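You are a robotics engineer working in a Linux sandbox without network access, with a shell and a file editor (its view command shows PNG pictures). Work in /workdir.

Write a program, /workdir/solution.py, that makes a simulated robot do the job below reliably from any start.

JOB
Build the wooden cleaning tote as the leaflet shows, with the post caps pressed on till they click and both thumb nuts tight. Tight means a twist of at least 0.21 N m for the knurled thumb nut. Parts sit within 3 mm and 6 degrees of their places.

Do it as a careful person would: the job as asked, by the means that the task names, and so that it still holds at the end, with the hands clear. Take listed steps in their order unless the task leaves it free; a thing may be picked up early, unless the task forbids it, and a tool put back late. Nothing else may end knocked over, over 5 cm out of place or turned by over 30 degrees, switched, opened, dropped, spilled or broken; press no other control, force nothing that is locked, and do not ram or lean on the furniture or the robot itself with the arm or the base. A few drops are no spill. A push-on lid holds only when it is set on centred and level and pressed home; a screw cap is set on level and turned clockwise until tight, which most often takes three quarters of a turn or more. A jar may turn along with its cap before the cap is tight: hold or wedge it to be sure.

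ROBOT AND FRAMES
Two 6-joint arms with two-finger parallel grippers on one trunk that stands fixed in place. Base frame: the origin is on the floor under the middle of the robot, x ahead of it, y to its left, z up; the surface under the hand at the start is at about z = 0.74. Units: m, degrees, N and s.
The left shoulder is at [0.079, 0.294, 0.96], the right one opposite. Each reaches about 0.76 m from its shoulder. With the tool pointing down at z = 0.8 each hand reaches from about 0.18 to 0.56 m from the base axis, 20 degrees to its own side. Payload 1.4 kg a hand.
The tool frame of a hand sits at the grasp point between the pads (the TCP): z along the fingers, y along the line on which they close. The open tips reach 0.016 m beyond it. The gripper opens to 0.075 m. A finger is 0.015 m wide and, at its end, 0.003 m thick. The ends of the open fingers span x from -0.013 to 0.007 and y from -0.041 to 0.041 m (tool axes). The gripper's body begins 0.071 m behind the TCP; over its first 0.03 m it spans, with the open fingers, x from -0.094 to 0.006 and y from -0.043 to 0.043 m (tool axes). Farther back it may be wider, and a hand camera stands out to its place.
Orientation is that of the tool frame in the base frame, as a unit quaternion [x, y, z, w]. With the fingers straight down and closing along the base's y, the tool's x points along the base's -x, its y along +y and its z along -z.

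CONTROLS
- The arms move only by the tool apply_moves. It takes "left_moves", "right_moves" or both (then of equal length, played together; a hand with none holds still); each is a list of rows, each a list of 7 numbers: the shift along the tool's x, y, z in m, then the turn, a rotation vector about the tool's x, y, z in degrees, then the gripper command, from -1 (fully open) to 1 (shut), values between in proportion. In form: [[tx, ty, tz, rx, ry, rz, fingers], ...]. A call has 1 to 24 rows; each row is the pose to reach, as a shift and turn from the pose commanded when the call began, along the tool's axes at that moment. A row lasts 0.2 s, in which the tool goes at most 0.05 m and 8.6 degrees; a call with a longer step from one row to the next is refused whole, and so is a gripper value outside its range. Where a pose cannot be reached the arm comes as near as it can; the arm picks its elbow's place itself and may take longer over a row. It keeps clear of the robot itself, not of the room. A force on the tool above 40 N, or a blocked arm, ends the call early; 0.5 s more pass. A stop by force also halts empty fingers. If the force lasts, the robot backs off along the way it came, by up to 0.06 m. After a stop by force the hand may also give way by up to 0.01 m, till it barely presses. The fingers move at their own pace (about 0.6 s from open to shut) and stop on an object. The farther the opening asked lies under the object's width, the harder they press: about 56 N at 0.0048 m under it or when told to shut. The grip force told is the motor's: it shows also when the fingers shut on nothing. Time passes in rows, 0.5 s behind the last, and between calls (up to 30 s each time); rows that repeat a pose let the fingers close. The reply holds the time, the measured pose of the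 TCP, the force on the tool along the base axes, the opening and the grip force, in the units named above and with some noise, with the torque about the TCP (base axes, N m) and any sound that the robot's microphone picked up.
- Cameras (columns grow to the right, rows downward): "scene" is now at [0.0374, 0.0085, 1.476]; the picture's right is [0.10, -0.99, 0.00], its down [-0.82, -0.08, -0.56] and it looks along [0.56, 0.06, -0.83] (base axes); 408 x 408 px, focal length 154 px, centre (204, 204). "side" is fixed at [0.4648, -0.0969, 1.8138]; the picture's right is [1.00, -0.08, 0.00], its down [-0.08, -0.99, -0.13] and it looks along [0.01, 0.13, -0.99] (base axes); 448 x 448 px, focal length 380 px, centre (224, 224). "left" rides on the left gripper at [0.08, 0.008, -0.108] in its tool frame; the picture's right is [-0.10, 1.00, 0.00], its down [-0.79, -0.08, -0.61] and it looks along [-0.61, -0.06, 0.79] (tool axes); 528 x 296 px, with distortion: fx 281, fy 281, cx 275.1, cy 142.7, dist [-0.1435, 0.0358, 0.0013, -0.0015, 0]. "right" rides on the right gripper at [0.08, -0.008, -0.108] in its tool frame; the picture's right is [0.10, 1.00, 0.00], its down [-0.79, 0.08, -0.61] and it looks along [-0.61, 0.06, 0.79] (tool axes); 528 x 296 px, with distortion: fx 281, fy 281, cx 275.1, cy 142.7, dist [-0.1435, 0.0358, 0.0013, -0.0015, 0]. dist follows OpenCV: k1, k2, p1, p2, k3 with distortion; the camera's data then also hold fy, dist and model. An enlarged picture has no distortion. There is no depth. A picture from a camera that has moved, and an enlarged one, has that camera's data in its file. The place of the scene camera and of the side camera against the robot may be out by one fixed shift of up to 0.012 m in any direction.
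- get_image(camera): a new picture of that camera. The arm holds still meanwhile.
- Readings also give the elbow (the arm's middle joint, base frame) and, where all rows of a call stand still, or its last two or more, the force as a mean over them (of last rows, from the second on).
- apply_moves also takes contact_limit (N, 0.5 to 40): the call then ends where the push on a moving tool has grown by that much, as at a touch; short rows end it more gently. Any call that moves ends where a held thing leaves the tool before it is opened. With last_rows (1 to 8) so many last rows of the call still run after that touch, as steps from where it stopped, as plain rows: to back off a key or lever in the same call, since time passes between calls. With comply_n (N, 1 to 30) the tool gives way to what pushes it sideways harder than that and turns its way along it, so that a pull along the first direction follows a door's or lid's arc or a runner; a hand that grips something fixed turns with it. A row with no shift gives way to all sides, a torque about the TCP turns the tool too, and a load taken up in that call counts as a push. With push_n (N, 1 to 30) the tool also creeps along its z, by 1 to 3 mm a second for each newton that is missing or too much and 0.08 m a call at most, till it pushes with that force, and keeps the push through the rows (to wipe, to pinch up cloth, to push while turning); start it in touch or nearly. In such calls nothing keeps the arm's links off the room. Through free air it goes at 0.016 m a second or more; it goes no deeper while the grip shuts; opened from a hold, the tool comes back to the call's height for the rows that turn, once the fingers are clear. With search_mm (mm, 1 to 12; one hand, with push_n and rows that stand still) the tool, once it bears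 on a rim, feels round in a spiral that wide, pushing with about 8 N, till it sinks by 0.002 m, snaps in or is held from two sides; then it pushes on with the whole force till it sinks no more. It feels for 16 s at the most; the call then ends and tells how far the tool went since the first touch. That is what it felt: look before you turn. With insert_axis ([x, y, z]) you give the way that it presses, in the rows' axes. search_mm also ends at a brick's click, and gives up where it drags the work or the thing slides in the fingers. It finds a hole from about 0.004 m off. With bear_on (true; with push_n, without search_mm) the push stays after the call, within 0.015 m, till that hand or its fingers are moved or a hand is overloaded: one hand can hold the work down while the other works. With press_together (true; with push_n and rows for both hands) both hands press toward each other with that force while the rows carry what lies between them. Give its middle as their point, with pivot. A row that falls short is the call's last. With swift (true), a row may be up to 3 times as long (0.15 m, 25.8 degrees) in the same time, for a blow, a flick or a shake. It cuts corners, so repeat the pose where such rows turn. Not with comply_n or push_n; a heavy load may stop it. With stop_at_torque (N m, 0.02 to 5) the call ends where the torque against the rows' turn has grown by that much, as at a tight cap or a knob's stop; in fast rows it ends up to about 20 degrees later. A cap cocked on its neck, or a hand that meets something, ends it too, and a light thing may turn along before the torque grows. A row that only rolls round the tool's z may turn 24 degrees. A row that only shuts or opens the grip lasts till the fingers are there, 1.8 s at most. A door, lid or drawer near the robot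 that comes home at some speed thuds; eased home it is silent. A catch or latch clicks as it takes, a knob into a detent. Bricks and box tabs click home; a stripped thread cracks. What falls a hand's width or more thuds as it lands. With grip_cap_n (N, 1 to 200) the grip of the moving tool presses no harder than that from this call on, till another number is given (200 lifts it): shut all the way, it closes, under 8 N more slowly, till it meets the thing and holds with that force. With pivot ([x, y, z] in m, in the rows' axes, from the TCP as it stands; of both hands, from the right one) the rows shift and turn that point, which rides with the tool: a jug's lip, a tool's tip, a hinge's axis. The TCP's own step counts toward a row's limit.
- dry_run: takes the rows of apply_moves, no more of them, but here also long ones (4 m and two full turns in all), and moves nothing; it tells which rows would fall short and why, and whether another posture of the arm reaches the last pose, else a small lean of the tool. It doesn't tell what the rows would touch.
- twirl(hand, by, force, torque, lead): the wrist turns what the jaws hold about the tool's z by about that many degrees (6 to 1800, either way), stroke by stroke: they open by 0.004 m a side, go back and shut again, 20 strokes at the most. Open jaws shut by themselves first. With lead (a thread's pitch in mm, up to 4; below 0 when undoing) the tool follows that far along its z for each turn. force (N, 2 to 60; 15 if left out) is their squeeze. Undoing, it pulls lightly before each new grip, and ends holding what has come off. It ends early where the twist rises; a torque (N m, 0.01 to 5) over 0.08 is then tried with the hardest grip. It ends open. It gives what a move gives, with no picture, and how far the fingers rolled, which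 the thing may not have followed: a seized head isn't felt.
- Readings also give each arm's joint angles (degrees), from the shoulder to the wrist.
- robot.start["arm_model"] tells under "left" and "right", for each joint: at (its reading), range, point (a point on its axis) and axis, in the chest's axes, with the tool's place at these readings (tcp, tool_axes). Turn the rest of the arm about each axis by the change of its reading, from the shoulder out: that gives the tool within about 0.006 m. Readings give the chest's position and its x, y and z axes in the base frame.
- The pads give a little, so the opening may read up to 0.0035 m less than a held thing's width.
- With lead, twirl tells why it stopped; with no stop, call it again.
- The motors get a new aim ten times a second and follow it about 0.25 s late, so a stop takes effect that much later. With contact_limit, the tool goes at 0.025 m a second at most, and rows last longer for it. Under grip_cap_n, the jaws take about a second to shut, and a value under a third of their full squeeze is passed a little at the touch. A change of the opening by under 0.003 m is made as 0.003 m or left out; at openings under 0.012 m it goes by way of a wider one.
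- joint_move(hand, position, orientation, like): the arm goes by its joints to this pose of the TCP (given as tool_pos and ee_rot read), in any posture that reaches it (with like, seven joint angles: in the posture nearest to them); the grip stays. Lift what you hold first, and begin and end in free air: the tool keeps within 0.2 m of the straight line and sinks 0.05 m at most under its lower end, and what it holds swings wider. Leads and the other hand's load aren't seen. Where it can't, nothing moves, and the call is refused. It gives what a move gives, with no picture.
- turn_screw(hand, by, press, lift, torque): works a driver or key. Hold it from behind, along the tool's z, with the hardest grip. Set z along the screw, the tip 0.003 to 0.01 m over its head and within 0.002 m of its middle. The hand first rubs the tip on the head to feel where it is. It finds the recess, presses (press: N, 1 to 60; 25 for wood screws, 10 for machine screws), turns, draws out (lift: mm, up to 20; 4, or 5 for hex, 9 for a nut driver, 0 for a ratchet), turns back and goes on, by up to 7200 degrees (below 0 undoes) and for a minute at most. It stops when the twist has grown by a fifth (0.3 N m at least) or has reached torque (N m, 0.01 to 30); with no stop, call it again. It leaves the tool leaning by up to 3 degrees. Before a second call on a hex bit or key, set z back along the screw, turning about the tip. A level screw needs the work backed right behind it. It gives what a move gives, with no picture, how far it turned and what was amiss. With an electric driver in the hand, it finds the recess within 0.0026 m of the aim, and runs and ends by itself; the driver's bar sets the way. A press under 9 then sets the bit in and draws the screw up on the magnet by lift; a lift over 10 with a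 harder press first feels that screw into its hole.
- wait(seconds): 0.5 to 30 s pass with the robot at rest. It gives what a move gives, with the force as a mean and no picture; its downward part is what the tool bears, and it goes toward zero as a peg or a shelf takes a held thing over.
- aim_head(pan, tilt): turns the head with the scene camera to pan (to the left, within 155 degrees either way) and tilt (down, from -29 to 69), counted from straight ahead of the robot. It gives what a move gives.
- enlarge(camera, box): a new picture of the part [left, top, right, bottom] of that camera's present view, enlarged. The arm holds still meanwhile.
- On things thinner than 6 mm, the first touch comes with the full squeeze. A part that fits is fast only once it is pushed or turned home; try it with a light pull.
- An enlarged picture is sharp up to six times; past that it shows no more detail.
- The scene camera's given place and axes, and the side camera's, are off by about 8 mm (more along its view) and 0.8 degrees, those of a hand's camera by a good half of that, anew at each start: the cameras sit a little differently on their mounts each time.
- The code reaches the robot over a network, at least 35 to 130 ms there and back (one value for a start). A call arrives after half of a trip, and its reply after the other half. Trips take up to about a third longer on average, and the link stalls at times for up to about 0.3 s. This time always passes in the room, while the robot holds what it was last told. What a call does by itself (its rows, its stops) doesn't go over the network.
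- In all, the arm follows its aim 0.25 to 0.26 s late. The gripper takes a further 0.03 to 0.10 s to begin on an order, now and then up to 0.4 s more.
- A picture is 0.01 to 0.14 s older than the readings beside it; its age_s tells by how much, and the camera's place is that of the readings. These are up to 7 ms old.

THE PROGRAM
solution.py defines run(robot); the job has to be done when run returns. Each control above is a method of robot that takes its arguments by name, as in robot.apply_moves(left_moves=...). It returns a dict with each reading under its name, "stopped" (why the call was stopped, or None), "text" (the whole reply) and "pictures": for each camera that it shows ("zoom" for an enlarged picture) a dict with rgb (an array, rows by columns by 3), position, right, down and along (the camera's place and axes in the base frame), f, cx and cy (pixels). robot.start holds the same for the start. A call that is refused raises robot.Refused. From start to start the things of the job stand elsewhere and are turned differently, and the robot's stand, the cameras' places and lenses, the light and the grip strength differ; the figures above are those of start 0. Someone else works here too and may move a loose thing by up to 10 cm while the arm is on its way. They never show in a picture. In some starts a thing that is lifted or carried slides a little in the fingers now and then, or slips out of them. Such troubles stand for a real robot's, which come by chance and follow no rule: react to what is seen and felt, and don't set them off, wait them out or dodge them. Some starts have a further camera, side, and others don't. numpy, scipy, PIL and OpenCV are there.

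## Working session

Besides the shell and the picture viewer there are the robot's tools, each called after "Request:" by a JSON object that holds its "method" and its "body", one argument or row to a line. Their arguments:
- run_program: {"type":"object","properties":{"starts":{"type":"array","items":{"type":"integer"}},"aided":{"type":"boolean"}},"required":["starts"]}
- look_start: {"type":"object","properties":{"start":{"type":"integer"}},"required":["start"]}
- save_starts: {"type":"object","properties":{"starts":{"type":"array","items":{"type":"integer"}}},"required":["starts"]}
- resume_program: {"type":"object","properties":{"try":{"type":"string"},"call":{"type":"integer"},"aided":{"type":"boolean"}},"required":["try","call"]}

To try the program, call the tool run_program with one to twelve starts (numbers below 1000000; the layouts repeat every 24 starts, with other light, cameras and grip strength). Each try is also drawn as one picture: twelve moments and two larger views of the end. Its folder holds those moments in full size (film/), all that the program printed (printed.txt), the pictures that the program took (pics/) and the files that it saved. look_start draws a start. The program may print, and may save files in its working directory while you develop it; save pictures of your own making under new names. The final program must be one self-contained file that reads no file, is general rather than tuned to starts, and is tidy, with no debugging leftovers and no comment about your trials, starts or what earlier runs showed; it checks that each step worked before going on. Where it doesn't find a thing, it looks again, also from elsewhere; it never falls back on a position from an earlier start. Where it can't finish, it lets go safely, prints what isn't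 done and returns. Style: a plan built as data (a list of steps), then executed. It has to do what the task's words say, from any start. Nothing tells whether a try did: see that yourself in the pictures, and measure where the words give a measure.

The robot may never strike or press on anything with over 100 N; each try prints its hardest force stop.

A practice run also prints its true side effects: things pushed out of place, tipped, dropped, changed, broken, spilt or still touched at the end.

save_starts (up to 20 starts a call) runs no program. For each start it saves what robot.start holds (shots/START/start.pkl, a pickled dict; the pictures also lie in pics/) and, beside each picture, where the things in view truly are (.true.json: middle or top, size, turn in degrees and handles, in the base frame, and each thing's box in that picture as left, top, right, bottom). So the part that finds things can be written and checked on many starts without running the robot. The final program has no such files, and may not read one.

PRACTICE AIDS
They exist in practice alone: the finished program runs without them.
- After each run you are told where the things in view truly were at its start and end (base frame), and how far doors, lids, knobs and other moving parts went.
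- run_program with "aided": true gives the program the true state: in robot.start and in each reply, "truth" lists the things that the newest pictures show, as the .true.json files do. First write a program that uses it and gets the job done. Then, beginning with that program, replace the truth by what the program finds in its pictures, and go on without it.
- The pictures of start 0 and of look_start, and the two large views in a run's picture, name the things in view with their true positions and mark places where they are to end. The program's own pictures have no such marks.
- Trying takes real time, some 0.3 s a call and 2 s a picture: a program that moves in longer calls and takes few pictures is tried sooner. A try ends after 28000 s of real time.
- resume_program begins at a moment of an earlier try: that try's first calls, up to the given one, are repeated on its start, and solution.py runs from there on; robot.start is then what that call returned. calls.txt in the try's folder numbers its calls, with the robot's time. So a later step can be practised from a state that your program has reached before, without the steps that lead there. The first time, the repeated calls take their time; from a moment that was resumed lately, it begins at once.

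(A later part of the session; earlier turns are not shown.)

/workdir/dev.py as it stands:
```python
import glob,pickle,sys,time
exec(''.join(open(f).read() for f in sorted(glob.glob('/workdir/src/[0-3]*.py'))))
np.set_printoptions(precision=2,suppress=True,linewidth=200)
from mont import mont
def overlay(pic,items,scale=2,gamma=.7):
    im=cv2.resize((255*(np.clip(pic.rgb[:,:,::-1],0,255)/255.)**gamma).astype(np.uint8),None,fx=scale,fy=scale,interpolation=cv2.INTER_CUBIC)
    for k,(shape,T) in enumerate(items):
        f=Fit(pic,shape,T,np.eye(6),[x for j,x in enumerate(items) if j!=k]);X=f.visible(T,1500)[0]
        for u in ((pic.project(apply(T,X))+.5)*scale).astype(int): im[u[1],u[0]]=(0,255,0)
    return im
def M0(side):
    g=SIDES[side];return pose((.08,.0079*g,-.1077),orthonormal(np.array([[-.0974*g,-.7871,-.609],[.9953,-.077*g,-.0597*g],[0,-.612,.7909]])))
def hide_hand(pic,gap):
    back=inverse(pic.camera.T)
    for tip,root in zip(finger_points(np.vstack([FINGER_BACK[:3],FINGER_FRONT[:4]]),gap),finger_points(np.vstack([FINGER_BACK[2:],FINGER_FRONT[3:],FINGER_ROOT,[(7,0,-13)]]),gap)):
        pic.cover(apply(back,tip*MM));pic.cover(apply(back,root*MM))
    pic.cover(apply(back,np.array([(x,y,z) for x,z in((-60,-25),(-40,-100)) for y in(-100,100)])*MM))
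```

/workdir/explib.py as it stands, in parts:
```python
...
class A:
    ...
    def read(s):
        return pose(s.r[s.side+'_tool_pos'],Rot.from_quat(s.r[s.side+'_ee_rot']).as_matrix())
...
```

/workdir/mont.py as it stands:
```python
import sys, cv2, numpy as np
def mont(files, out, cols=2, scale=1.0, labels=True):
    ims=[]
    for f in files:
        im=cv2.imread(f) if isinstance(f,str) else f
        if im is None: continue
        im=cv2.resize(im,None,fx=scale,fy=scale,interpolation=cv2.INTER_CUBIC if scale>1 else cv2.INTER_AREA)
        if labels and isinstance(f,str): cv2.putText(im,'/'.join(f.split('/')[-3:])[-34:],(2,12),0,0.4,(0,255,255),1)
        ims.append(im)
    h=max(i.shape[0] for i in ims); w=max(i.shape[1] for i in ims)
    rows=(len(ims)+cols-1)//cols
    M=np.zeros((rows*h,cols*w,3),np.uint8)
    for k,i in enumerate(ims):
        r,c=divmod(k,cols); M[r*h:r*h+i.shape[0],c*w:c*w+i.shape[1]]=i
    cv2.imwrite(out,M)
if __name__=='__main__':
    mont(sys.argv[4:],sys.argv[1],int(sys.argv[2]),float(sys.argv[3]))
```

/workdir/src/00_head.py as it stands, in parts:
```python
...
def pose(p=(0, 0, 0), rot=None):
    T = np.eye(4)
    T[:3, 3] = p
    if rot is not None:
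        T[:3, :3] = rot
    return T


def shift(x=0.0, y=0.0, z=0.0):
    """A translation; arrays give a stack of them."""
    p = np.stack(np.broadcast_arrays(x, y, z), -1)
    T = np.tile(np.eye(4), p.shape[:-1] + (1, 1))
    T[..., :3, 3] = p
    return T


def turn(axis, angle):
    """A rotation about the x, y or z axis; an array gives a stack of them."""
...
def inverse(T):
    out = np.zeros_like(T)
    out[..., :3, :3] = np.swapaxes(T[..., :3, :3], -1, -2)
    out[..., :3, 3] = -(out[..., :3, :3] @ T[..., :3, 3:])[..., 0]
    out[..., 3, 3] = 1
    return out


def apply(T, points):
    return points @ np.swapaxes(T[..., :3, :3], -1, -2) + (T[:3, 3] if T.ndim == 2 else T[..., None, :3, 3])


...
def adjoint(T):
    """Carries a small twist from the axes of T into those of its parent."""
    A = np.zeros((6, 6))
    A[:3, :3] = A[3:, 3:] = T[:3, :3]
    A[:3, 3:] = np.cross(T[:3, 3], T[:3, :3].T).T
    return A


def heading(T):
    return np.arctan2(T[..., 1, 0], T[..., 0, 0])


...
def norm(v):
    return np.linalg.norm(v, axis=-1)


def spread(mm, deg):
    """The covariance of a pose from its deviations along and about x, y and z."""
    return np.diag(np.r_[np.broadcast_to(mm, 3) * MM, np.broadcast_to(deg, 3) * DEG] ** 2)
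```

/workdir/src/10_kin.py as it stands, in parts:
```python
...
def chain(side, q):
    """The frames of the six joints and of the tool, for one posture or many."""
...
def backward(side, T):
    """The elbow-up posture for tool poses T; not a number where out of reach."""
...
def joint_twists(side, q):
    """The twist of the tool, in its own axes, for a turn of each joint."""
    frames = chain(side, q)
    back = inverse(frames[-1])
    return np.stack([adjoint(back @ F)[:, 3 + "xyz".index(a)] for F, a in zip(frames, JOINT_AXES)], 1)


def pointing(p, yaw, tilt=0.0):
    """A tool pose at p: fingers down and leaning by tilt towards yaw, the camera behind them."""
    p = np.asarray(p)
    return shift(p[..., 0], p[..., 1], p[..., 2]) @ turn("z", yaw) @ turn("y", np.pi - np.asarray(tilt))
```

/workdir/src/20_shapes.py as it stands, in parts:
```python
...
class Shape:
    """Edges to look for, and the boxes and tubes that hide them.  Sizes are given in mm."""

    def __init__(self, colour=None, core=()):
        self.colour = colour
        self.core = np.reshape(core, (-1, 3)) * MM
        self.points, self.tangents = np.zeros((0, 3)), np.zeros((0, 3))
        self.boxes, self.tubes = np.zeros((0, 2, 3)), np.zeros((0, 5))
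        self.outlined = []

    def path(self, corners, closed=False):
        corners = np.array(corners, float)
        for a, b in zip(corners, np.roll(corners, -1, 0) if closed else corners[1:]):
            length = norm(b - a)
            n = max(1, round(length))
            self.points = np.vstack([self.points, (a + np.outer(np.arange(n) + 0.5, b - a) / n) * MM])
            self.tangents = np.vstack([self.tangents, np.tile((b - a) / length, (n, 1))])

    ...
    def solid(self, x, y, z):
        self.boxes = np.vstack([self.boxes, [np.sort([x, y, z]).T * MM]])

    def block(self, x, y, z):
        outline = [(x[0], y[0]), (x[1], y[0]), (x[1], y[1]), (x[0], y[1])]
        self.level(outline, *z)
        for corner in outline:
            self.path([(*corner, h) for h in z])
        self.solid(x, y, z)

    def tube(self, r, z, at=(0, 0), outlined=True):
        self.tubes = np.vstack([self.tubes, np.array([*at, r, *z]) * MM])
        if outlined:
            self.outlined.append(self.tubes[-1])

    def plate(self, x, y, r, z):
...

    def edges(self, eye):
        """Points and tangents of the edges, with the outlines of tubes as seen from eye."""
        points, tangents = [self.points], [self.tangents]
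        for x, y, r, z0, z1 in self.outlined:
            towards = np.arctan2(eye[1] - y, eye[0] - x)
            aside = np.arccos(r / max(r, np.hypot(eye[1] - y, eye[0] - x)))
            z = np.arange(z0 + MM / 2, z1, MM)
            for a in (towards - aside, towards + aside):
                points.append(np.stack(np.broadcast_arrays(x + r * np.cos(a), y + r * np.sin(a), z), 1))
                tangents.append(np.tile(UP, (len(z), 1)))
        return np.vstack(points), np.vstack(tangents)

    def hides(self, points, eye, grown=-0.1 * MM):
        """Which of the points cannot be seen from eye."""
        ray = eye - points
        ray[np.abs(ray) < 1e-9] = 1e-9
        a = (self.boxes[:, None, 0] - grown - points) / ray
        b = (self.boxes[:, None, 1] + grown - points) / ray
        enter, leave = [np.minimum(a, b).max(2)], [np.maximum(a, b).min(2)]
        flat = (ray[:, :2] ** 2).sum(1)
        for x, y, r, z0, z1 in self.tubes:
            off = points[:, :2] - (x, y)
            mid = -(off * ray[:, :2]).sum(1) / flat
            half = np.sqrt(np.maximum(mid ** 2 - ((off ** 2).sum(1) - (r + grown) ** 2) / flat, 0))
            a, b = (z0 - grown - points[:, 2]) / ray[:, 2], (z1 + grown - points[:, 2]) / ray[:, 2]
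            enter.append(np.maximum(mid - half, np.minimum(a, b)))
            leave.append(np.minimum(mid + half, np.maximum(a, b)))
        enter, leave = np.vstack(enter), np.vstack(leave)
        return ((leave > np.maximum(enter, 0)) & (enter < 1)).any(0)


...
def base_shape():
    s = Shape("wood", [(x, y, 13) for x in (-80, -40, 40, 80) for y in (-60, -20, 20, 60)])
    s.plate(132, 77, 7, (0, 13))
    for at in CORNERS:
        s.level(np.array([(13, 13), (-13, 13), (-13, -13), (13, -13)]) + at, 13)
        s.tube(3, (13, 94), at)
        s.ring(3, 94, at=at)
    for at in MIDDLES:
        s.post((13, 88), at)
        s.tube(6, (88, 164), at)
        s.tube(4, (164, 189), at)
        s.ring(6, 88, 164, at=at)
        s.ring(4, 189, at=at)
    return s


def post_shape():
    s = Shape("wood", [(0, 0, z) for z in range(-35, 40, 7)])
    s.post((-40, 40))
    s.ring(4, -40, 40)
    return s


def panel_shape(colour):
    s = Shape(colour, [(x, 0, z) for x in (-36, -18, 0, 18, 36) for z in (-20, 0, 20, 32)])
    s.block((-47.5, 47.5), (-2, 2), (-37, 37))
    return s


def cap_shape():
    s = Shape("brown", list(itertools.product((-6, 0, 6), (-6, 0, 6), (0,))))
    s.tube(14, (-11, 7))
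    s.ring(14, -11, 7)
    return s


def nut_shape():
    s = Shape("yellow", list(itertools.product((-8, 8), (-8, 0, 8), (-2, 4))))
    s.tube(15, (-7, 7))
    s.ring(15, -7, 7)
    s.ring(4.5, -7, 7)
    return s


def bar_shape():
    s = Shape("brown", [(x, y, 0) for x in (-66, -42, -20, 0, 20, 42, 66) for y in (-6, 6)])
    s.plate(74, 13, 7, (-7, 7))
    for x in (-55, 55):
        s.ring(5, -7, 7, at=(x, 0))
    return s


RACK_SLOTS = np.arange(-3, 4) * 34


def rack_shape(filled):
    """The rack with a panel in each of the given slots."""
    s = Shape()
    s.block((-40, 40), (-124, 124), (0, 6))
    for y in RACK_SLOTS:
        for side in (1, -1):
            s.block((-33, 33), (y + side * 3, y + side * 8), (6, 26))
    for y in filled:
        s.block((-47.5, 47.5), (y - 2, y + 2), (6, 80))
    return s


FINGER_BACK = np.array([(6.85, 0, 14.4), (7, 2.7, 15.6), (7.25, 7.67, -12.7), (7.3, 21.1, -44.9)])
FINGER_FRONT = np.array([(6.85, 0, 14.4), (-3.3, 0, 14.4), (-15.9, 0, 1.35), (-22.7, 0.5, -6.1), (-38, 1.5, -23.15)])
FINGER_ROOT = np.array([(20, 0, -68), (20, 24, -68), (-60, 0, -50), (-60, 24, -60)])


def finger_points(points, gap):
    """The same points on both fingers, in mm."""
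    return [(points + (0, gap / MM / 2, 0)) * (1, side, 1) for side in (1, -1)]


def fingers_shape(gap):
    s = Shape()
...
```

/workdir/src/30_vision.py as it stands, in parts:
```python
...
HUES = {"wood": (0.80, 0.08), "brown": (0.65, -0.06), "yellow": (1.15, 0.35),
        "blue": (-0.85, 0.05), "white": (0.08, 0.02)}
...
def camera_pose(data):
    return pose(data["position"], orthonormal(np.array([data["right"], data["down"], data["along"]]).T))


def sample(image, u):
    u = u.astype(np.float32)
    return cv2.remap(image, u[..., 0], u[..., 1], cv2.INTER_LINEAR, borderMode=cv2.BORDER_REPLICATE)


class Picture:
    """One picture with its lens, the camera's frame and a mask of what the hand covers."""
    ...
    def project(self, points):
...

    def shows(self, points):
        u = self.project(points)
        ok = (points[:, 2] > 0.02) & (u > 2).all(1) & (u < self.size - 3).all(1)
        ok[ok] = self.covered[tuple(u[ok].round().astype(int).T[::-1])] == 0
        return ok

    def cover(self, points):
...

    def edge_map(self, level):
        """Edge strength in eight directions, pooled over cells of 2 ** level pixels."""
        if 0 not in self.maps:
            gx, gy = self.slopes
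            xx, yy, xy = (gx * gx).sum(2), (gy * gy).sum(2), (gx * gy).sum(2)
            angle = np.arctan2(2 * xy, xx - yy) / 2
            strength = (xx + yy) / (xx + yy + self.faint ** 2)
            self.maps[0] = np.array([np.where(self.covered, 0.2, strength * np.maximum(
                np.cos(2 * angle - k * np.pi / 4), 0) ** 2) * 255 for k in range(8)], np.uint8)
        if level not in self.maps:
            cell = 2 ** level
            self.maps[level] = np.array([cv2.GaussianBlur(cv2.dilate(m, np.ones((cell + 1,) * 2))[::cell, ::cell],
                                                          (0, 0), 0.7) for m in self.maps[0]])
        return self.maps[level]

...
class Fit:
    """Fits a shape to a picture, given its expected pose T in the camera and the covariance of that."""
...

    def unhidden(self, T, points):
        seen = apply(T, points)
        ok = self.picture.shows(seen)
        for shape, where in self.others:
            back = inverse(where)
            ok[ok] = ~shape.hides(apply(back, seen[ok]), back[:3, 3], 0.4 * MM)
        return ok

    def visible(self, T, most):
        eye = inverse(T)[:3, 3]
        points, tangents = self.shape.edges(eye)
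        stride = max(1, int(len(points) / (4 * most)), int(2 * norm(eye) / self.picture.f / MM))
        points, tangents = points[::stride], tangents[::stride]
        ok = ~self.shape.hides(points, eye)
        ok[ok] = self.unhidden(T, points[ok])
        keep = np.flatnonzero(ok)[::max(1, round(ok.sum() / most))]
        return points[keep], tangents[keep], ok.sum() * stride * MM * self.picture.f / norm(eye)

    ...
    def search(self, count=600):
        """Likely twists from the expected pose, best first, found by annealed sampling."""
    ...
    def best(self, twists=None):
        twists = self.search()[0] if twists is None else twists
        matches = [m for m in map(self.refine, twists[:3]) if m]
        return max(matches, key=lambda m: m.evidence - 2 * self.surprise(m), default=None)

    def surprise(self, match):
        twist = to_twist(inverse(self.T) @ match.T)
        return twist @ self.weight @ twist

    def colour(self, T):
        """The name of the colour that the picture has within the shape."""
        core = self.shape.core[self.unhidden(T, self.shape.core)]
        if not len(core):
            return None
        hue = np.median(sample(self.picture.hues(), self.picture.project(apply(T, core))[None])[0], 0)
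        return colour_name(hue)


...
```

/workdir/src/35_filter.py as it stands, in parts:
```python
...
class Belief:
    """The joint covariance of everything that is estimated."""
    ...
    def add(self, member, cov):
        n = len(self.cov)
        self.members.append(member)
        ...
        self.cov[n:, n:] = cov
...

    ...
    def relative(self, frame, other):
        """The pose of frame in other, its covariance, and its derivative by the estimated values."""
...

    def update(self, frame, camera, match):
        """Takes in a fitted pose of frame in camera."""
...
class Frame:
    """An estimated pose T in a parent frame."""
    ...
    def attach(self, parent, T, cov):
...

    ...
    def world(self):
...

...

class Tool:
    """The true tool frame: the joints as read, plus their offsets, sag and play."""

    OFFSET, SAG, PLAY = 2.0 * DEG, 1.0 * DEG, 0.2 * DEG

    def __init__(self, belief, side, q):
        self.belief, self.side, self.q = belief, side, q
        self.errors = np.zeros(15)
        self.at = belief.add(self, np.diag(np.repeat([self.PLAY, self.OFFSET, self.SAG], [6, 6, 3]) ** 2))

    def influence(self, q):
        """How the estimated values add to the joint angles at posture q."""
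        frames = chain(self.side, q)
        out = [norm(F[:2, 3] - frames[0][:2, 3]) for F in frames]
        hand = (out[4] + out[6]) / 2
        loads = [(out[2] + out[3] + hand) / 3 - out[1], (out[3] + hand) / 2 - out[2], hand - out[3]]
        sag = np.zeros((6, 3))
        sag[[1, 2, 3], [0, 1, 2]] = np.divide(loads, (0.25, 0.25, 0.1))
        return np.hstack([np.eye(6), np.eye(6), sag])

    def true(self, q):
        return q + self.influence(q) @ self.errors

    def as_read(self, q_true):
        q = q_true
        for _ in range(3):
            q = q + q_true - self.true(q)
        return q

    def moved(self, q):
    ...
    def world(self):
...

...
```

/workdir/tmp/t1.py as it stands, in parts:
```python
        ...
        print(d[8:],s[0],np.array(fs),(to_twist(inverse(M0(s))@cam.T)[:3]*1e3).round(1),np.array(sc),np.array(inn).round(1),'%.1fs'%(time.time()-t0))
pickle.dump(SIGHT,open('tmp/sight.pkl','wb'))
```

```bash
cd /workdir && cat > tmp/t2.py <<'E'
exec(open('dev.py').read())
from scipy.optimize import minimize
S=pickle.load(open('tmp/sight.pkl','rb'))
G={}
for s in S:G.setdefault((s['d'],s['s']),[]).append(s)
def levers(side,q):
    F=chain(side,q);o=F[0][:3,3];er=F[0][:3,0];out=[(f[:3,3]-o)@er for f in F]
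    hand=F[5][:3,3]+F[5][:3,2]*.07
    tq=lambda k,pts:sum(m*np.cross(p-F[k][:3,3],-UP)@F[k][:3,'xyz'.index(JOINT_AXES[k])] for m,p in pts)
    P=[(1.2,(F[1][:3,3]+F[2][:3,3])/2),(1.0,(F[2][:3,3]+F[3][:3,3])/2),(.45,F[3][:3,3]),(.4,F[4][:3,3]),(.8,hand)]
    return np.array([tq(1,P),tq(2,P[1:]),tq(3,P[3:]),tq(4,P[4:])])*9.81
data=[]
for (d,side),L in G.items():
    base=L[-1]['base'];rows=[];prev=backward(side,pointing((.33,.26*SIDES[side],.955),0))
    for s in L:
        T=base@inverse(s['T'])@inverse(s['M']);qt=backward(side,T);Ji=np.linalg.inv(joint_twists(side,qt))
        Ab=Ji@adjoint(inverse(T)@base);Am=Ji@adjoint(s['M'])
        rows.append(dict(e=(qt-s['q'])/DEG,R=Ab@np.linalg.inv(s['H'])@Ab.T/DEG**2,Ab=Ab/DEG,Am=Am/DEG,tau=levers(side,qt),dir=np.clip((s['q']-prev)/(1*DEG),-1,1),q=s['q']));prev=s['q']
    data.append(rows)
print('tau',np.percentile([r['tau'] for D in data for r in D],[5,50,95],axis=0))
print('mean e',np.mean([r['e'] for D in data for r in D],0),'sd between',np.std([np.mean([r['e'] for r in D],0) for D in data],0),'within',np.mean([np.std([r['e'] for r in D],0) for D in data],0))
def design(r,kind):
    X=[np.eye(6)]
    s=np.zeros((6,4));s[[1,2,3,4],range(4)]=r['tau'];X.append(s)
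    X.append(np.diag(r['dir']))
    X.append(np.diag(r['q']-[0,.3,1.5,1.1,0,0]))
    t=np.zeros((6,2));t[[3,4],[0,1]]=np.tanh(r['tau'][2:]/.1);X.append(t)
    return np.hstack(X)
names=['off']*6+['sag']*4+['dir']*6+['gain']*6+['tsign']*2;n=len(names)
def nll(p,on,ret=False):
    sd=np.exp(p[:n])*on;play=np.exp(p[n:n+6]);A=np.zeros((n,n));b=np.zeros(n);c=0
    for D,(X,R0,y) in zip(data,PRE):
        C=X@np.diag(sd**2)@X.T+R0+np.diag(np.tile(play**2,len(D)));L=np.linalg.cholesky(C);Xi=np.linalg.solve(L,X*on);yi=np.linalg.solve(L,y)
        A+=Xi.T@Xi;b+=Xi.T@yi;c+=yi@yi+2*np.log(np.diag(L)).sum()
    mu=np.linalg.solve(A+1e-3*np.eye(n)+np.diag([1e3]*6+[0]*(n-6)),b)
    if ret:return sd,play,mu
    return (c-b@mu)/2
PRE=[]
for D in data:
    from scipy.linalg import block_diag
    Ab=np.vstack([r['Ab'] for r in D]);Am=np.vstack([r['Am'] for r in D])
    PRE.append((np.vstack([design(r,0) for r in D]),block_diag(*[r['R'] for r in D])+Ab@spread((.6,.6,.1),(.001,.001,.4))@Ab.T+Am@spread(.4,.15)@Am.T,np.concatenate([r['e'] for r in D])))
for use in(['off'],['off','sag'],['off','sag','dir'],['off','sag','dir','gain'],['off','sag','dir','gain','tsign']):
    on=np.array([k in use for k in names])*1.
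    r=minimize(nll,np.r_[np.log([2]*6+[.2]*(n-6)),np.log([.2]*6)],args=(on,),method='L-BFGS-B',bounds=[(-5,2)]*(n+6),options=dict(maxiter=30))
    sd,play,mu=nll(r.x,on,True);print(use,round(r.fun,1),'\n sd',sd[on>0],'\n mu',mu[on>0],'\n play',play)
E
OMP_NUM_THREADS=1 python3 tmp/t2.py
```

```text
tau [[ 3.72  5.27 -0.02 -0.2 ]
 [ 6.89  5.6   0.31 -0.01]
 [10.86  5.93  0.62  0.22]]
mean e [-0.34  0.25  0.16  0.12 -0.32 -0.5 ] sd between [0.7  1.68 1.52 2.13 1.67 2.15] within [0.21 0.17 0.21 0.18 0.17 0.17]
['off'] -653.6 
 sd [0.77 1.42 1.24 2.14 1.69 2.15] 
 mu [-0.01  0.    0.    0.   -0.   -0.  ] 
 play [0.15 0.18 0.13 0.04 0.21 0.06]
['off', 'sag'] -736.8 
 sd [0.76 2.04 1.27 2.13 1.69 2.23 0.08 0.02 0.15 0.88] 
 mu [-0.01  0.   -0.    0.   -0.   -0.    0.01  0.05  0.39  0.3 ] 
 play [0.15 0.01 0.14 0.01 0.17 0.06]
['off', 'sag', 'dir'] -789.6 
 sd [0.77 1.97 1.25 2.13 1.7  2.21 0.08 0.01 0.13 0.96 0.04 0.01 0.01 0.01 0.01 0.01] 
 mu [-0.01  0.   -0.    0.   -0.   -0.    0.02  0.03  0.38  0.16 -0.11 -0.03  0.01 -0.01 -0.04 -0.05] 
 play [0.1  0.01 0.14 0.01 0.17 0.01]
['off', 'sag', 'dir', 'gain'] -849.9 
 sd [0.7  1.47 1.34 2.17 1.37 2.22 0.01 0.02 0.07 0.71 0.01 0.01 0.01 0.01 0.01 0.01 0.4  0.61 0.11 0.07 0.09 0.05] 
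 mu [ -0.01  -0.     0.     0.    -0.    -0.     0.04   0.03   0.45 -20.74  -0.12  -0.04   0.02  -0.01  -0.03  -0.02  -0.03  -0.18  -0.05   0.06 -10.95  -0.04] 
 play [0.06 0.01 0.14 0.01 0.13 0.07]
['off', 'sag', 'dir', 'gain', 'tsign'] -862.5 
 sd [0.7  1.49 1.35 2.15 1.39 2.21 0.01 0.02 0.03 0.68 0.01 0.01 0.01 0.01 0.01 0.01 0.41 0.62 0.05 0.03 0.17 0.05 0.01 0.05] 
 mu [ -0.01  -0.    -0.     0.    -0.    -0.     0.05   0.04  -0.05 -22.77  -0.12  -0.04   0.02  -0.01  -0.04  -0.02  -0.03  -0.24  -0.11  -0.24 -11.33  -0.04   0.17   0.23] 
 play [0.06 0.05 0.12 0.01 0.13 0.07]
```

```bash
cd /workdir && python3 - <<'E'
import re
s=open('src/35_filter.py').read()
a=s.index('class Tool:');b=s.index('    def true(self, q):')
s=s[:a]+'''class Tool:
    """The true tool frame: the joints as read, plus the play, offset and scale error of each."""

    PLAY = np.array([0.15, 0.1, 0.15, 0.15, 0.2, 0.1]) * DEG
    OFFSET = np.array([1.0, 1.7, 1.7, 2.2, 2.2, 2.2]) * DEG
    SCALE = np.array([0.5, 0.7, 0.4, 0.3, 0.3, 0.15]) * DEG
    MIDDLE = np.array([0, 20, 90, 65, 0, 0]) * DEG

    def __init__(self, belief, side, q):
        self.belief, self.side, self.q = belief, side, q
        self.errors = np.zeros(18)
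        self.at = belief.add(self, np.diag(np.r_[self.PLAY, self.OFFSET, self.SCALE] ** 2))

    def influence(self, q):
        return np.hstack([np.eye(6), np.eye(6), np.diag(q - self.MIDDLE)])

'''+s[b:]
s=s.replace('''        q = q_true
        for _ in range(3):
            q = q + q_true - self.true(q)
        return q
''','''        return q_true - self.influence(2 * q_true - self.true(q_true)) @ self.errors
''')
open('src/35_filter.py','w').write(s)
E
cat > tmp/t3.py <<'E'
exec(open('dev.py').read())
ims=[]
for s in(9,2):
    S=pickle.load(open(f'shots/{s}/start.pkl','rb'));L=pickle.load(open(f'runs/007_start{s}/log.pkl','rb'))
    ims+=[cv2.resize(L[0]['pic']['rgb'][90:220,210:340,::-1],None,fx=5,fy=5,interpolation=cv2.INTER_CUBIC),cv2.resize(S['pictures']['side']['rgb'][:,:,::-1],(650,650),interpolation=cv2.INTER_CUBIC)]
mont(ims,'tmp/m.png',2)
E
python3 tmp/t3.py
```

```text
(no output)
```

View /workdir/tmp/m.png

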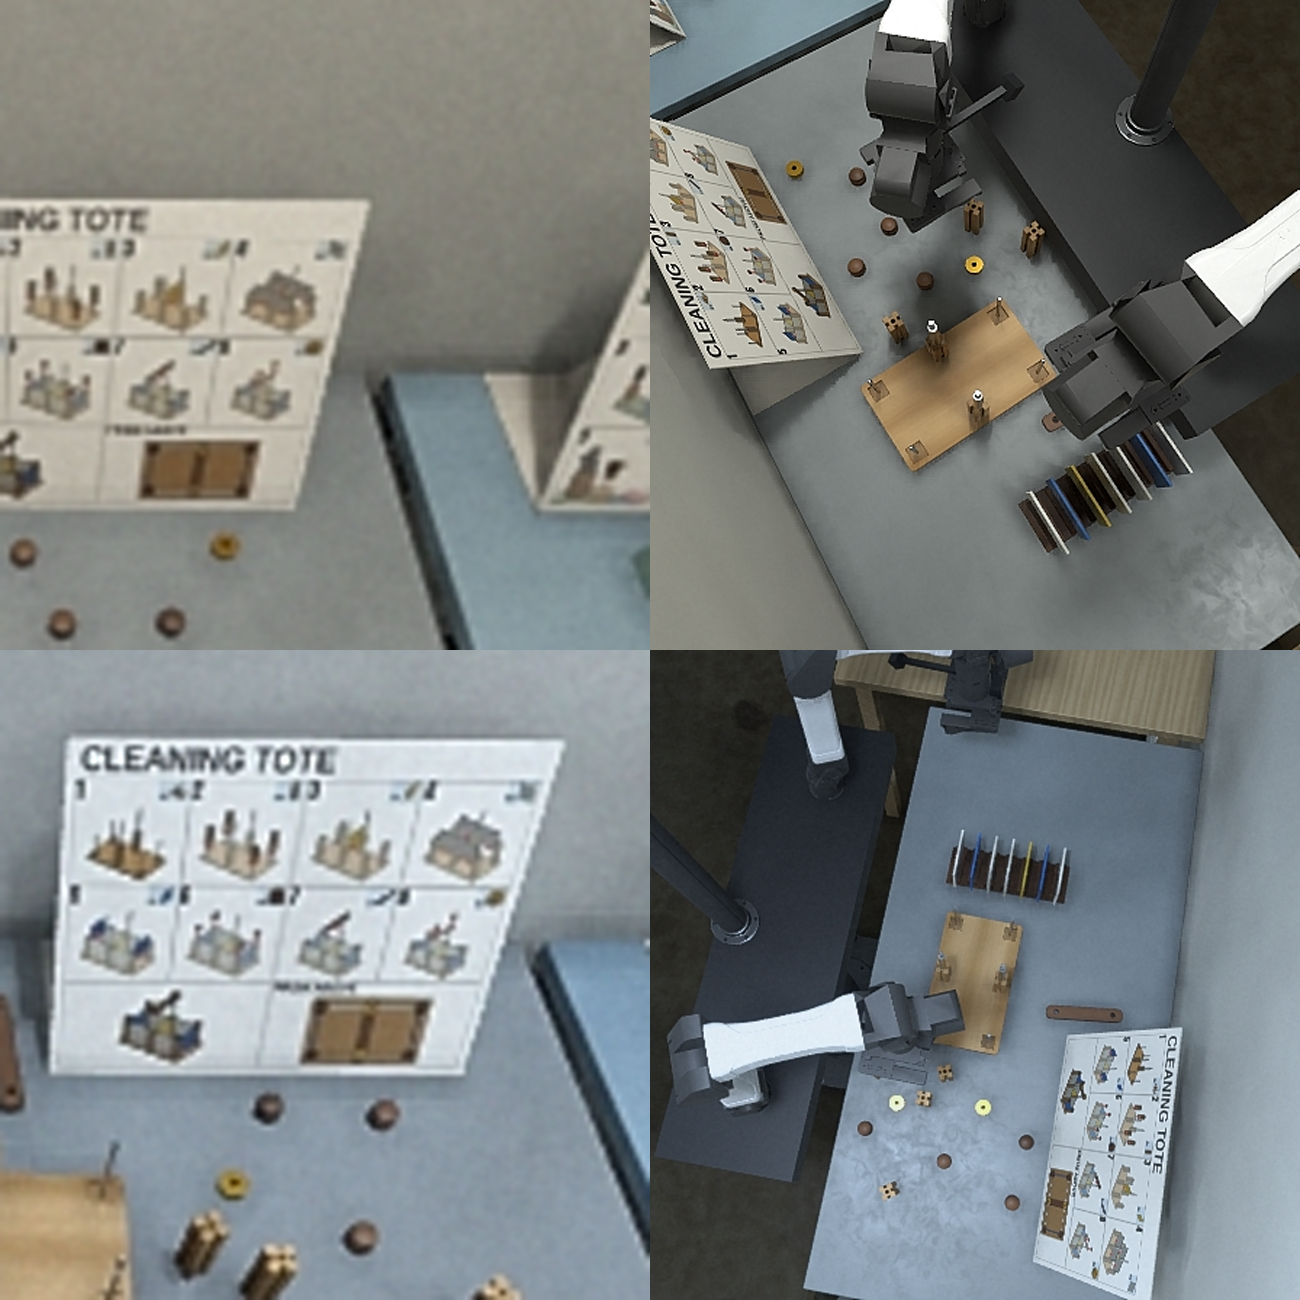

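```bash
cd /workdir && cat > tmp/t3.py <<'E'
exec(open('dev.py').read())
from scipy.optimize import least_squares
L=pickle.load(open('runs/007_start2/log.pkl','rb'));S=pickle.load(open('shots/2/start.pkl','rb'))
a=Picture(L[0]['pic'],None);Ta=camera_pose(L[0]['pic']);b=Picture(S['pictures']['side'],None);Tb=camera_pose(S['pictures']['side'])
ua=np.array([(68,88),(565,90),(50,423),(463,424)])/5+(210,90)-.5
ub=(np.array([(1182,1027),(1152,1299),(1067,1035),(1033,1262)])-650)*448/650-.5
def f(p):
    x,y,w,W,Ln,le=p;X=np.array([(Ln*np.sin(le),W/2,Ln*np.cos(le)),(Ln*np.sin(le),-W/2,Ln*np.cos(le)),(0,W/2,0),(0,-W/2,0)]);X=apply(shift(x,y,.74)@turn('z',w),X)
    return np.r_[(a.project(apply(inverse(Ta),X))-ua).ravel(),.2*(b.project(apply(inverse(Tb),X))-ub).ravel()]
r=least_squares(f,[.6,-.2,0,.42,.3,.4]);print(r.x*1000,np.degrees(r.x[5]),r.fun)
E
python3 tmp/t3.py
```

```text
[ 601.35 -291.1    -0.31  418.91  304.82  492.5 ] 28.21843429270618 [-0.    0.35  0.32  0.02  0.02  0.63 -0.92  0.5   0.37 -0.07  0.29  1.17  0.77  0.18  0.98 -0.01]
```

```bash
cd /workdir && python3 - <<'E'
s=open('src/20_shapes.py').read()
s=s.replace('''    def edges(self, eye):''','''    def include(self, other, T):
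        """Adds another shape, which may be turned by right angles about z."""
        self.points = np.vstack([self.points, apply(T, other.points)])
        self.tangents = np.vstack([self.tangents, other.tangents @ T[:3, :3].T])
        self.boxes = np.vstack([self.boxes, np.sort(apply(T, other.boxes), 1)])
        self.tubes = np.vstack([self.tubes, other.tubes + np.r_[T[:2, 3], 0, T[2, 3], T[2, 3]]])
        self.outlined += [tube + np.r_[T[:2, 3], 0, T[2, 3], T[2, 3]] for tube in other.outlined]

    def edges(self, eye):''')
a=s.index('RACK_SLOTS');b=s.index('FINGER_BACK =')
s=s[:a]+'''RACK_SLOTS = np.arange(-3, 4) * 34


def rack_shape():
    s = Shape()
    s.block((-40, 40), (-124, 124), (0, 6))
    for y, side in itertools.product(RACK_SLOTS, (1, -1)):
        s.block((-33, 33), (y + side * 3, y + side * 8), (6, 26))
    return s


def leaflet_shape():
    s = Shape()
    s.path([(0, -210, 1), (0, 210, 1), (0, 210, 305), (0, -210, 305)], closed=True)
    s.solid((0, 40), (-210, 210), (0, 305))
    return s


def stand_shape():
    """The plate that carries the arms."""
    s = Shape()
    s.solid((-80, 157), (-415, 415), (790, 890))
    return s


'''+s[b:]
s=s.replace('''    def __init__(self, colour=None, core=()):
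        self.colour = colour
''','''    def __init__(self, core=()):
''').replace('Shape("wood", ','Shape(').replace('Shape("brown", ','Shape(').replace('Shape("yellow", ','Shape(').replace('Shape(colour, ','Shape(').replace('def panel_shape(colour)','def panel_shape()')
s=s.replace('''    def tube(self, r, z, at=(0, 0), outlined=True):
        self.tubes = np.vstack([self.tubes, np.array([*at, r, *z]) * MM])
        if outlined:
            self.outlined.append(self.tubes[-1])
''','''    def tube(self, r, z, at=(0, 0)):
        self.tubes = np.vstack([self.tubes, np.array([*at, r, *z]) * MM])
''').replace('        self.outlined = []\n','').replace('in self.outlined:','in self.tubes:').replace('        self.outlined += [tube + np.r_[T[:2, 3], 0, T[2, 3], T[2, 3]] for tube in other.outlined]\n','')
open('src/20_shapes.py','w').write(s)
s=open('src/30_vision.py').read()
s=s.replace('''    def unhidden(self, T, points):
        seen = apply(T, points)
        ok = self.picture.shows(seen)
        for shape, where in self.others:
            back = inverse(where)
            ok[ok] = ~shape.hides(apply(back, seen[ok]), back[:3, 3], 0.4 * MM)
        return ok

''','').replace('self.unhidden(T, points[ok])','self.picture.shows(apply(T, points[ok]), self.others)').replace('self.unhidden(T, self.shape.core)','self.picture.shows(apply(T, self.shape.core), self.others)')
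s=s.replace('''    def shows(self, points):
        u = self.project(points)
        ok = (points[:, 2] > 0.02) & (u > 2).all(1) & (u < self.size - 3).all(1)
        ok[ok] = self.covered[tuple(u[ok].round().astype(int).T[::-1])] == 0
        return ok
''','''    def shows(self, points, screens=(), grown=0.4 * MM):
        """Which points are in the picture and behind neither the hand nor one of the (shape, pose) screens."""
        u = self.project(points)
        ok = (points[:, 2] > 0.02) & (u > 2).all(1) & (u < self.size - 3).all(1)
        ok[ok] = self.covered[tuple(u[ok].round().astype(int).T[::-1])] == 0
        rays = points / norm(points)[:, None]
        for shape, where in screens:
            middle, radius = shape.ball()
            near = ok & (norm(np.cross(rays, apply(where, middle))) < radius + grown)
            if near.any():
                back = inverse(where)
                ok[near] = ~shape.hides(apply(back, points[near]), back[:3, 3], grown)
        return ok
''')
open('src/30_vision.py','w').write(s)
s=open('src/20_shapes.py').read()
s=s.replace('''    def edges(self, eye):''','''    def ball(self):
        """The middle and the radius of a ball around the shape."""
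        corners = np.vstack([self.boxes.reshape(-1, 3), self.tubes[:, [0, 1, 3]] - self.tubes[:, 2:3] * (1, 1, 0),
                             self.tubes[:, [0, 1, 4]] + self.tubes[:, 2:3] * (1, 1, 0)])
        return (corners.min(0) + corners.max(0)) / 2, norm(np.ptp(corners, axis=0)) / 2

    def edges(self, eye):''')
open('src/20_shapes.py','w').write(s)
E
cat > src/38_world.py <<'E'
# ------------------------------------------------------------------- world

# A way to rest on the table: the pose, and the turn about the vertical after which it looks the same.
Rest = namedtuple("Rest", "T period")
Kind = namedtuple("Kind", "shape count colours rests")
ON_SIDE = turn("x", 90 * DEG)
KINDS = {
    "base": Kind(base_shape(), 1, ["wood"], [Rest(np.eye(4), np.pi)]),
    "leaflet": Kind(leaflet_shape(), 1, ["white"], [Rest(turn("y", 28 * DEG), 2 * np.pi)]),
    "rack": Kind(rack_shape(), 1, ["blue", "yellow", "brown"], [Rest(np.eye(4), np.pi)]),
    "bar": Kind(bar_shape(), 1, ["brown"], [Rest(shift(z=7 * MM), np.pi), Rest(shift(z=13 * MM) @ ON_SIDE, np.pi)]),
    "post": Kind(post_shape(), 4, ["wood"],
                 [Rest(shift(z=40 * MM), np.pi / 2), Rest(shift(z=12 * MM) @ ON_SIDE, np.pi)]),
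    "nut": Kind(nut_shape(), 2, ["yellow"], [Rest(shift(z=7 * MM), 0), Rest(shift(z=15 * MM) @ ON_SIDE, np.pi)]),
    "cap": Kind(cap_shape(), 4, ["brown"], [Rest(shift(z=11 * MM), 0), Rest(shift(z=14 * MM) @ ON_SIDE, 2 * np.pi)]),
    "panel": Kind(panel_shape(), 7, ["white", "blue", "yellow"], [Rest(shift(z=2 * MM) @ ON_SIDE, np.pi)]),
}
GOOD_SCORE = 0.42


def resting_spread(T, mm, deg):
    """The covariance of a thing that may slide and turn on the table, in its own axes."""
    axes = adjoint(pose(rot=T[:3, :3].T))
    return axes @ spread((mm, mm, 0.2), (0.2, 0.2, deg)) @ axes.T


class Thing(Frame):
    """A part or a fixture.  Its parent is the table, the rack, the base or a tool; None while it is lost."""

    def __init__(self, belief, kind, shape):
        super().__init__(belief, None, np.eye(4), spread(0, 0))
        self.kind, self.shape = kind, shape
        self.colour, self.seat, self.rest = None, None, None

    def known(self):
        return self.parent is not None and (not isinstance(self.parent, Thing) or self.parent.known())


class World:
    """What stands where, and the means to find that out from pictures."""

    def __init__(self):
        self.belief = Belief()
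        self.floor = Frame(self.belief, None, np.eye(4), spread(0, 0))
        self.table = Frame(self.belief, self.floor, shift(z=TABLE_Z), spread((0, 0, 3), 0))
        self.things = [Thing(self.belief, name, kind.shape) for name, kind in KINDS.items() for _ in range(kind.count)]
        self.things.append(Thing(self.belief, "stand", stand_shape()))
        self.things[-1].parent = self.floor
        self.base, self.rack = self.all("base")[0], self.all("rack")[0]
        self.head = self.table_view = self.table_top = self.table_outline = None
        for panel, y in zip(self.all("panel"), RACK_SLOTS):
            panel.seat = shift(0, y * MM, 43 * MM)
            panel.attach(self.rack, panel.seat, spread((2, 0.7, 0.3), (1.5, 0.3, 1)))

    def all(self, kind):
        return [thing for thing in self.things if thing.kind == kind]

    def children(self, parent):
        return [thing for thing in self.things if thing.parent is parent]

    def whole(self, thing):
        """The shape of a thing together with the parts that sit in it."""
        shape = Shape(thing.shape.core / MM)
        for part, T in [(thing, np.eye(4))] + [(child, child.seat) for child in self.children(thing)]:
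            shape.include(part.shape, T)
        return shape

    def screens(self, picture, but=()):
        back = inverse(picture.camera.world())
        return [(t.shape, back @ t.world()) for t in self.things if t.known() and t not in but]

    def set_down(self, thing, T, rest, mm, deg):
        """Notes that a thing rests on the table, at the place and heading of T."""
        thing.rest = rest
        T = shift(*T[:2, 3]) @ turn("z", heading(T)) @ rest.T
        thing.attach(self.table, T, resting_spread(T, mm, deg if rest.period else 0.1))

    def fit(self, picture, thing, whole=False):
        T, cov, _ = self.belief.relative(thing, picture.camera)
        if whole:
            return Fit(picture, self.whole(thing), T, cov, self.screens(picture, [thing] + self.children(thing)))
        return Fit(picture, thing.shape, T, cov, self.screens(picture, [thing]))

    def judge(self, fit, match, thing):
        """Whether a match is the thing."""
        colour = fit.colour(match.T)
        return match.score > GOOD_SCORE and match.evidence > 12 and colour in KINDS[thing.kind].colours + [None]

    def observe(self, picture, thing, whole=False):
        """Corrects a thing from a picture: True if it is there, False if not, None if its place is hidden."""
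        fit = self.fit(picture, thing, whole)
        match = fit.best()
        if match is None or fit.visible(fit.T, 100)[2] < 60:
            return None
        if not self.judge(fit, match, thing) or fit.surprise(match) > 50:
            return False
        self.belief.update(thing, picture.camera, match)
        thing.colour = thing.colour or fit.colour(match.T)
        return True

    def seeds(self, picture, kind, height, cell):
        """Places on the table where the picture has the colours of a kind and no known thing explains them."""
        u = np.argwhere(picture.painted(KINDS[kind].colours)[::3, ::3])[:, ::-1] * 3.0
        if not len(u):
            return []
        camera, rays = inverse(self.table.world()) @ picture.camera.world(), picture.rays(u)
        fall = np.minimum(rays @ camera[2, :3], -1e-3)[:, None]
        places = apply(camera, rays * (height - camera[2, 3]) / fall)[:, :2]
        ok = picture.shows(rays * -camera[2, 3] / fall, self.screens(picture), 2 * MM) & self.on_table(places)
        _, index, counts = np.unique(np.floor(places[ok] / cell), axis=0, return_inverse=True, return_counts=True)
        area = (3 * camera[2, 3] / picture.f) ** 2
        return [places[ok][index.ravel() == k].mean(0) for k in np.argsort(-counts)[:40]
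                if counts[k] * area > 0.15 * min(cell, 0.04) ** 2]

    def find(self, picture, thing, rest):
        """Searches a whole picture for a lost thing that rests on the table in a given way."""
        size = thing.shape.ball()[1]
        cell, step = max(0.016, size / 2.2), 15 * DEG if size > 0.06 else 30 * DEG
        yaws = np.arange(-45, 46, 15) * DEG if thing.kind == "leaflet" else np.arange(0, rest.period or step, step)
        shape, screens, tried = self.whole(thing), self.screens(picture), []
        for seed, yaw in itertools.product(self.seeds(picture, thing.kind, rest.T[2, 3], cell), yaws):
            self.set_down(thing, shift(*seed) @ turn("z", yaw), rest, 0.6 * cell / MM, 0.4 * step / DEG)
            fit = Fit(picture, shape, *self.belief.relative(thing, picture.camera)[:2], screens)
            twists, score = fit.search(150)
            tried.append((score, fit, twists, shift(*seed) @ turn("z", yaw)))
        found = []
        for _, fit, twists, start in sorted(tried, key=lambda t: -t[0])[:10]:
            match = fit.best(twists[:1])
            if match and self.judge(fit, match, thing):
                found.append((match.evidence * match.score, match))
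        thing.parent = None
        if found:
            match = max(found, key=lambda f: f[0])[1]
            self.set_down(thing, picture.camera.world() @ match.T @ inverse(rest.T), rest, 30, 10)
            self.observe(picture, thing, True) or self.belief.update(thing, picture.camera, match)
        return bool(found)

    def find_lost(self, picture):
        for way in (0, 1):
            for name, kind in KINDS.items():
                for thing in self.all(name):
                    if thing.parent is None and way < len(kind.rests) and not self.find(picture, thing, kind.rests[way]):
                        break

    def map_table(self, picture):
        """Notes the table's outline, and where it is bare."""
        light, hues = cv2.blur(picture.rgb.mean(2), (5, 5)), picture.hues()
        grey = (np.abs(hues[..., 0]) < 0.13) & (np.abs(hues[..., 1]) < 0.06)
        usual = np.median(light[grey & (light > 0.6 * np.percentile(light, 75))])
        bare = cv2.morphologyEx(np.uint8(grey & (light > 0.6 * usual) & (light < 1.5 * usual)),
                                cv2.MORPH_OPEN, np.ones((15, 15)))
        _, labels, sizes, _ = cv2.connectedComponentsWithStats(bare)
        largest = np.uint8(labels == 1 + sizes[1:, cv2.CC_STAT_AREA].argmax())
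        self.table_view = picture
        self.table_top = cv2.fillConvexPoly(np.zeros_like(bare), cv2.convexHull(cv2.findNonZero(largest)), 1)

    def on_table(self, places):
        """Whether places (x, y) lie over the table; where the robot's stand hides it, the nearest seen part decides."""
        view = self.table_view
        points = np.c_[np.maximum(places[:, 0], 0.25), places[:, 1], np.full(len(places), self.table.T[2, 3])]
        u = view.project(apply(inverse(view.camera.world()), points))
        u = np.clip(u, 0, view.size - 1).astype(int)
        return (self.table_top[u[:, 1], u[:, 0]] > 0) & (places[:, 0] > 0.15) & (places[:, 0] < 0.8)


def stitch(tiles):
    """One picture out of enlarged parts of the same view."""
    f = tiles[0]["f"]
    spans = np.array([[(-t["cx"], -t["cy"]), np.subtract(t["rgb"].shape[1::-1], (t["cx"], t["cy"]))] for t in tiles])
    spans = spans * f / np.array([t["f"] for t in tiles])[:, None, None]
    corner, size = spans[:, 0].min(0), tuple((spans[:, 1].max(0) - spans[:, 0].min(0)).astype(int))
    total, weight = np.zeros((*size[::-1], 3), np.float32), np.full((*size[::-1], 1), 1e-6, np.float32)
    for tile, span in zip(tiles, spans):
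        scale = f / tile["f"]
        warp = np.c_[np.eye(2) * scale, span[0] - corner + (scale - 1) / 2]
        share = np.outer(*(np.bartlett(n) + 1e-3 for n in tile["rgb"].shape[:2])).astype(np.float32)
        share = cv2.warpAffine(share, warp, size)[..., None]
        total += share * cv2.warpAffine(tile["rgb"], warp, size, flags=cv2.INTER_CUBIC, borderMode=cv2.BORDER_REPLICATE)
        weight += share
    return {**tiles[0], "rgb": total / weight, "cx": -corner[0], "cy": -corner[1]}


E
python3 - <<'E'
s=open('/workdir/src/30_vision.py').read()
s=s.replace('''    def edge_map(self, level):''','''    def painted(self, colours):
        """A mask of the pixels that have about one of the colours."""
        near = [norm((self.hues() - HUES[c]) * (1, 3)) < (0.1 if c == "white" else 0.38) for c in colours]
        light = self.rgb.mean(2)
        if "white" in colours:
            near[colours.index("white")] &= light > 1.25 * np.median(light)
        return cv2.erode(np.uint8(np.any(near, 0) & (self.covered == 0)), np.ones((3, 3)))

    def edge_map(self, level):''')
open('/workdir/src/30_vision.py','w').write(s)
E
cat > tmp/t4.py <<'E'
exec(open('dev.py').read())
def survey(s):
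    L=pickle.load(open(f'runs/007_start{s}/log.pkl','rb'));W=World()
    data=stitch([e['pic'] for e in L if e['name'][0]=='t'])
    W.head=Frame(W.belief,W.floor,camera_pose(data),spread((6,6,9),.6));pic=Picture(data,W.head);W.map_table(pic)
    return L,W,pic
if __name__=='__main__':
  ims=[]
  for s in map(int,sys.argv[1:]):
    t0=time.time();L,W,pic=survey(s)
    of=W.find
    def find(p,t,r):
        t1=time.time();ok=of(p,t,r)
        if ok:
            f=W.fit(p,t,True);m=f.best();core=t.shape.core
            hue=np.median(sample(p.hues(),p.project(apply(m.T,core))[None])[0],0) if len(core) else ''
            print(' ',t.kind,'%.2f %d'%(m.score,m.evidence),hue,'%.1fs'%(time.time()-t1),end=';')
        else: print(' no',t.kind,'%.1fs'%(time.time()-t1),end=';')
        return ok
    W.find=find;W.find_lost(pic)
    print([(W.observe(pic,p),p.colour) for p in W.all('panel')] if W.rack.known() else '',s,time.time()-t0)
    im=overlay(pic,W.screens(pic),1,.8);c,_=cv2.findContours(W.table_top,0,1);cv2.drawContours(im,c,-1,(0,0,255),1);ims.append(im)
  mont(ims,'tmp/m.png',1)
E
OMP_NUM_THREADS=1 python3 tmp/t4.py 0 9
```

```text
  base 0.85 2181 [0.67 0.07] 3.6s;  leaflet 0.95 454  1.1s;  rack 0.74 2049  4.1s;  bar 0.82 332 [ 0.56 -0.04] 1.7s;  post 0.84 468 [0.71 0.07] 1.3s;  post 0.89 432 [0.64 0.06] 1.7s;  post 0.87 496 [0.57 0.06] 1.6s;  post 0.86 351 [0.91 0.1 ] 1.3s;  nut 0.57 54 [1.26 0.35] 0.2s;  nut 0.54 47 [1.29 0.38] 0.2s;  cap 0.65 66 [ 0.52 -0.03] 0.3s;  cap 0.67 63 [ 0.48 -0.05] 0.4s;  cap 0.89 68 [1.32 0.37] 0.3s;  cap 0.60 49 [ 0.58 -0.03] 0.3s;[(True, 'white'), (True, 'blue'), (True, 'yellow'), (True, 'white'), (True, 'white'), (True, 'blue'), (True, 'white')] 0 19.443474531173706
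  base 0.85 2423 [0.66 0.06] 3.5s;  leaflet 0.93 595  1.3s;  rack 0.71 1950  3.0s;  bar 0.75 224 [ 0.61 -0.03] 1.7s;  post 0.73 428 [0.61 0.05] 0.8s;  post 0.72 401 [0.55 0.04] 0.7s;  post 0.67 315 [0.8  0.08] 0.6s;  post 0.71 161 [0.57 0.04] 0.4s;  nut 0.54 50 [1.28 0.36] 0.2s;  nut 0.51 50 [1.28 0.36] 0.2s;  cap 0.62 58 [ 0.56 -0.03] 0.4s;  cap 0.61 57 [ 0.52 -0.04] 0.4s;  cap 0.58 53 [ 0.54 -0.04] 0.3s;  cap 0.74 62 [1.36 0.37] 0.3s;[(True, 'white'), (True, 'blue'), (True, 'yellow'), (True, 'white'), (True, 'white'), (True, 'blue'), (True, 'white')] 9 14.794405460357666
```

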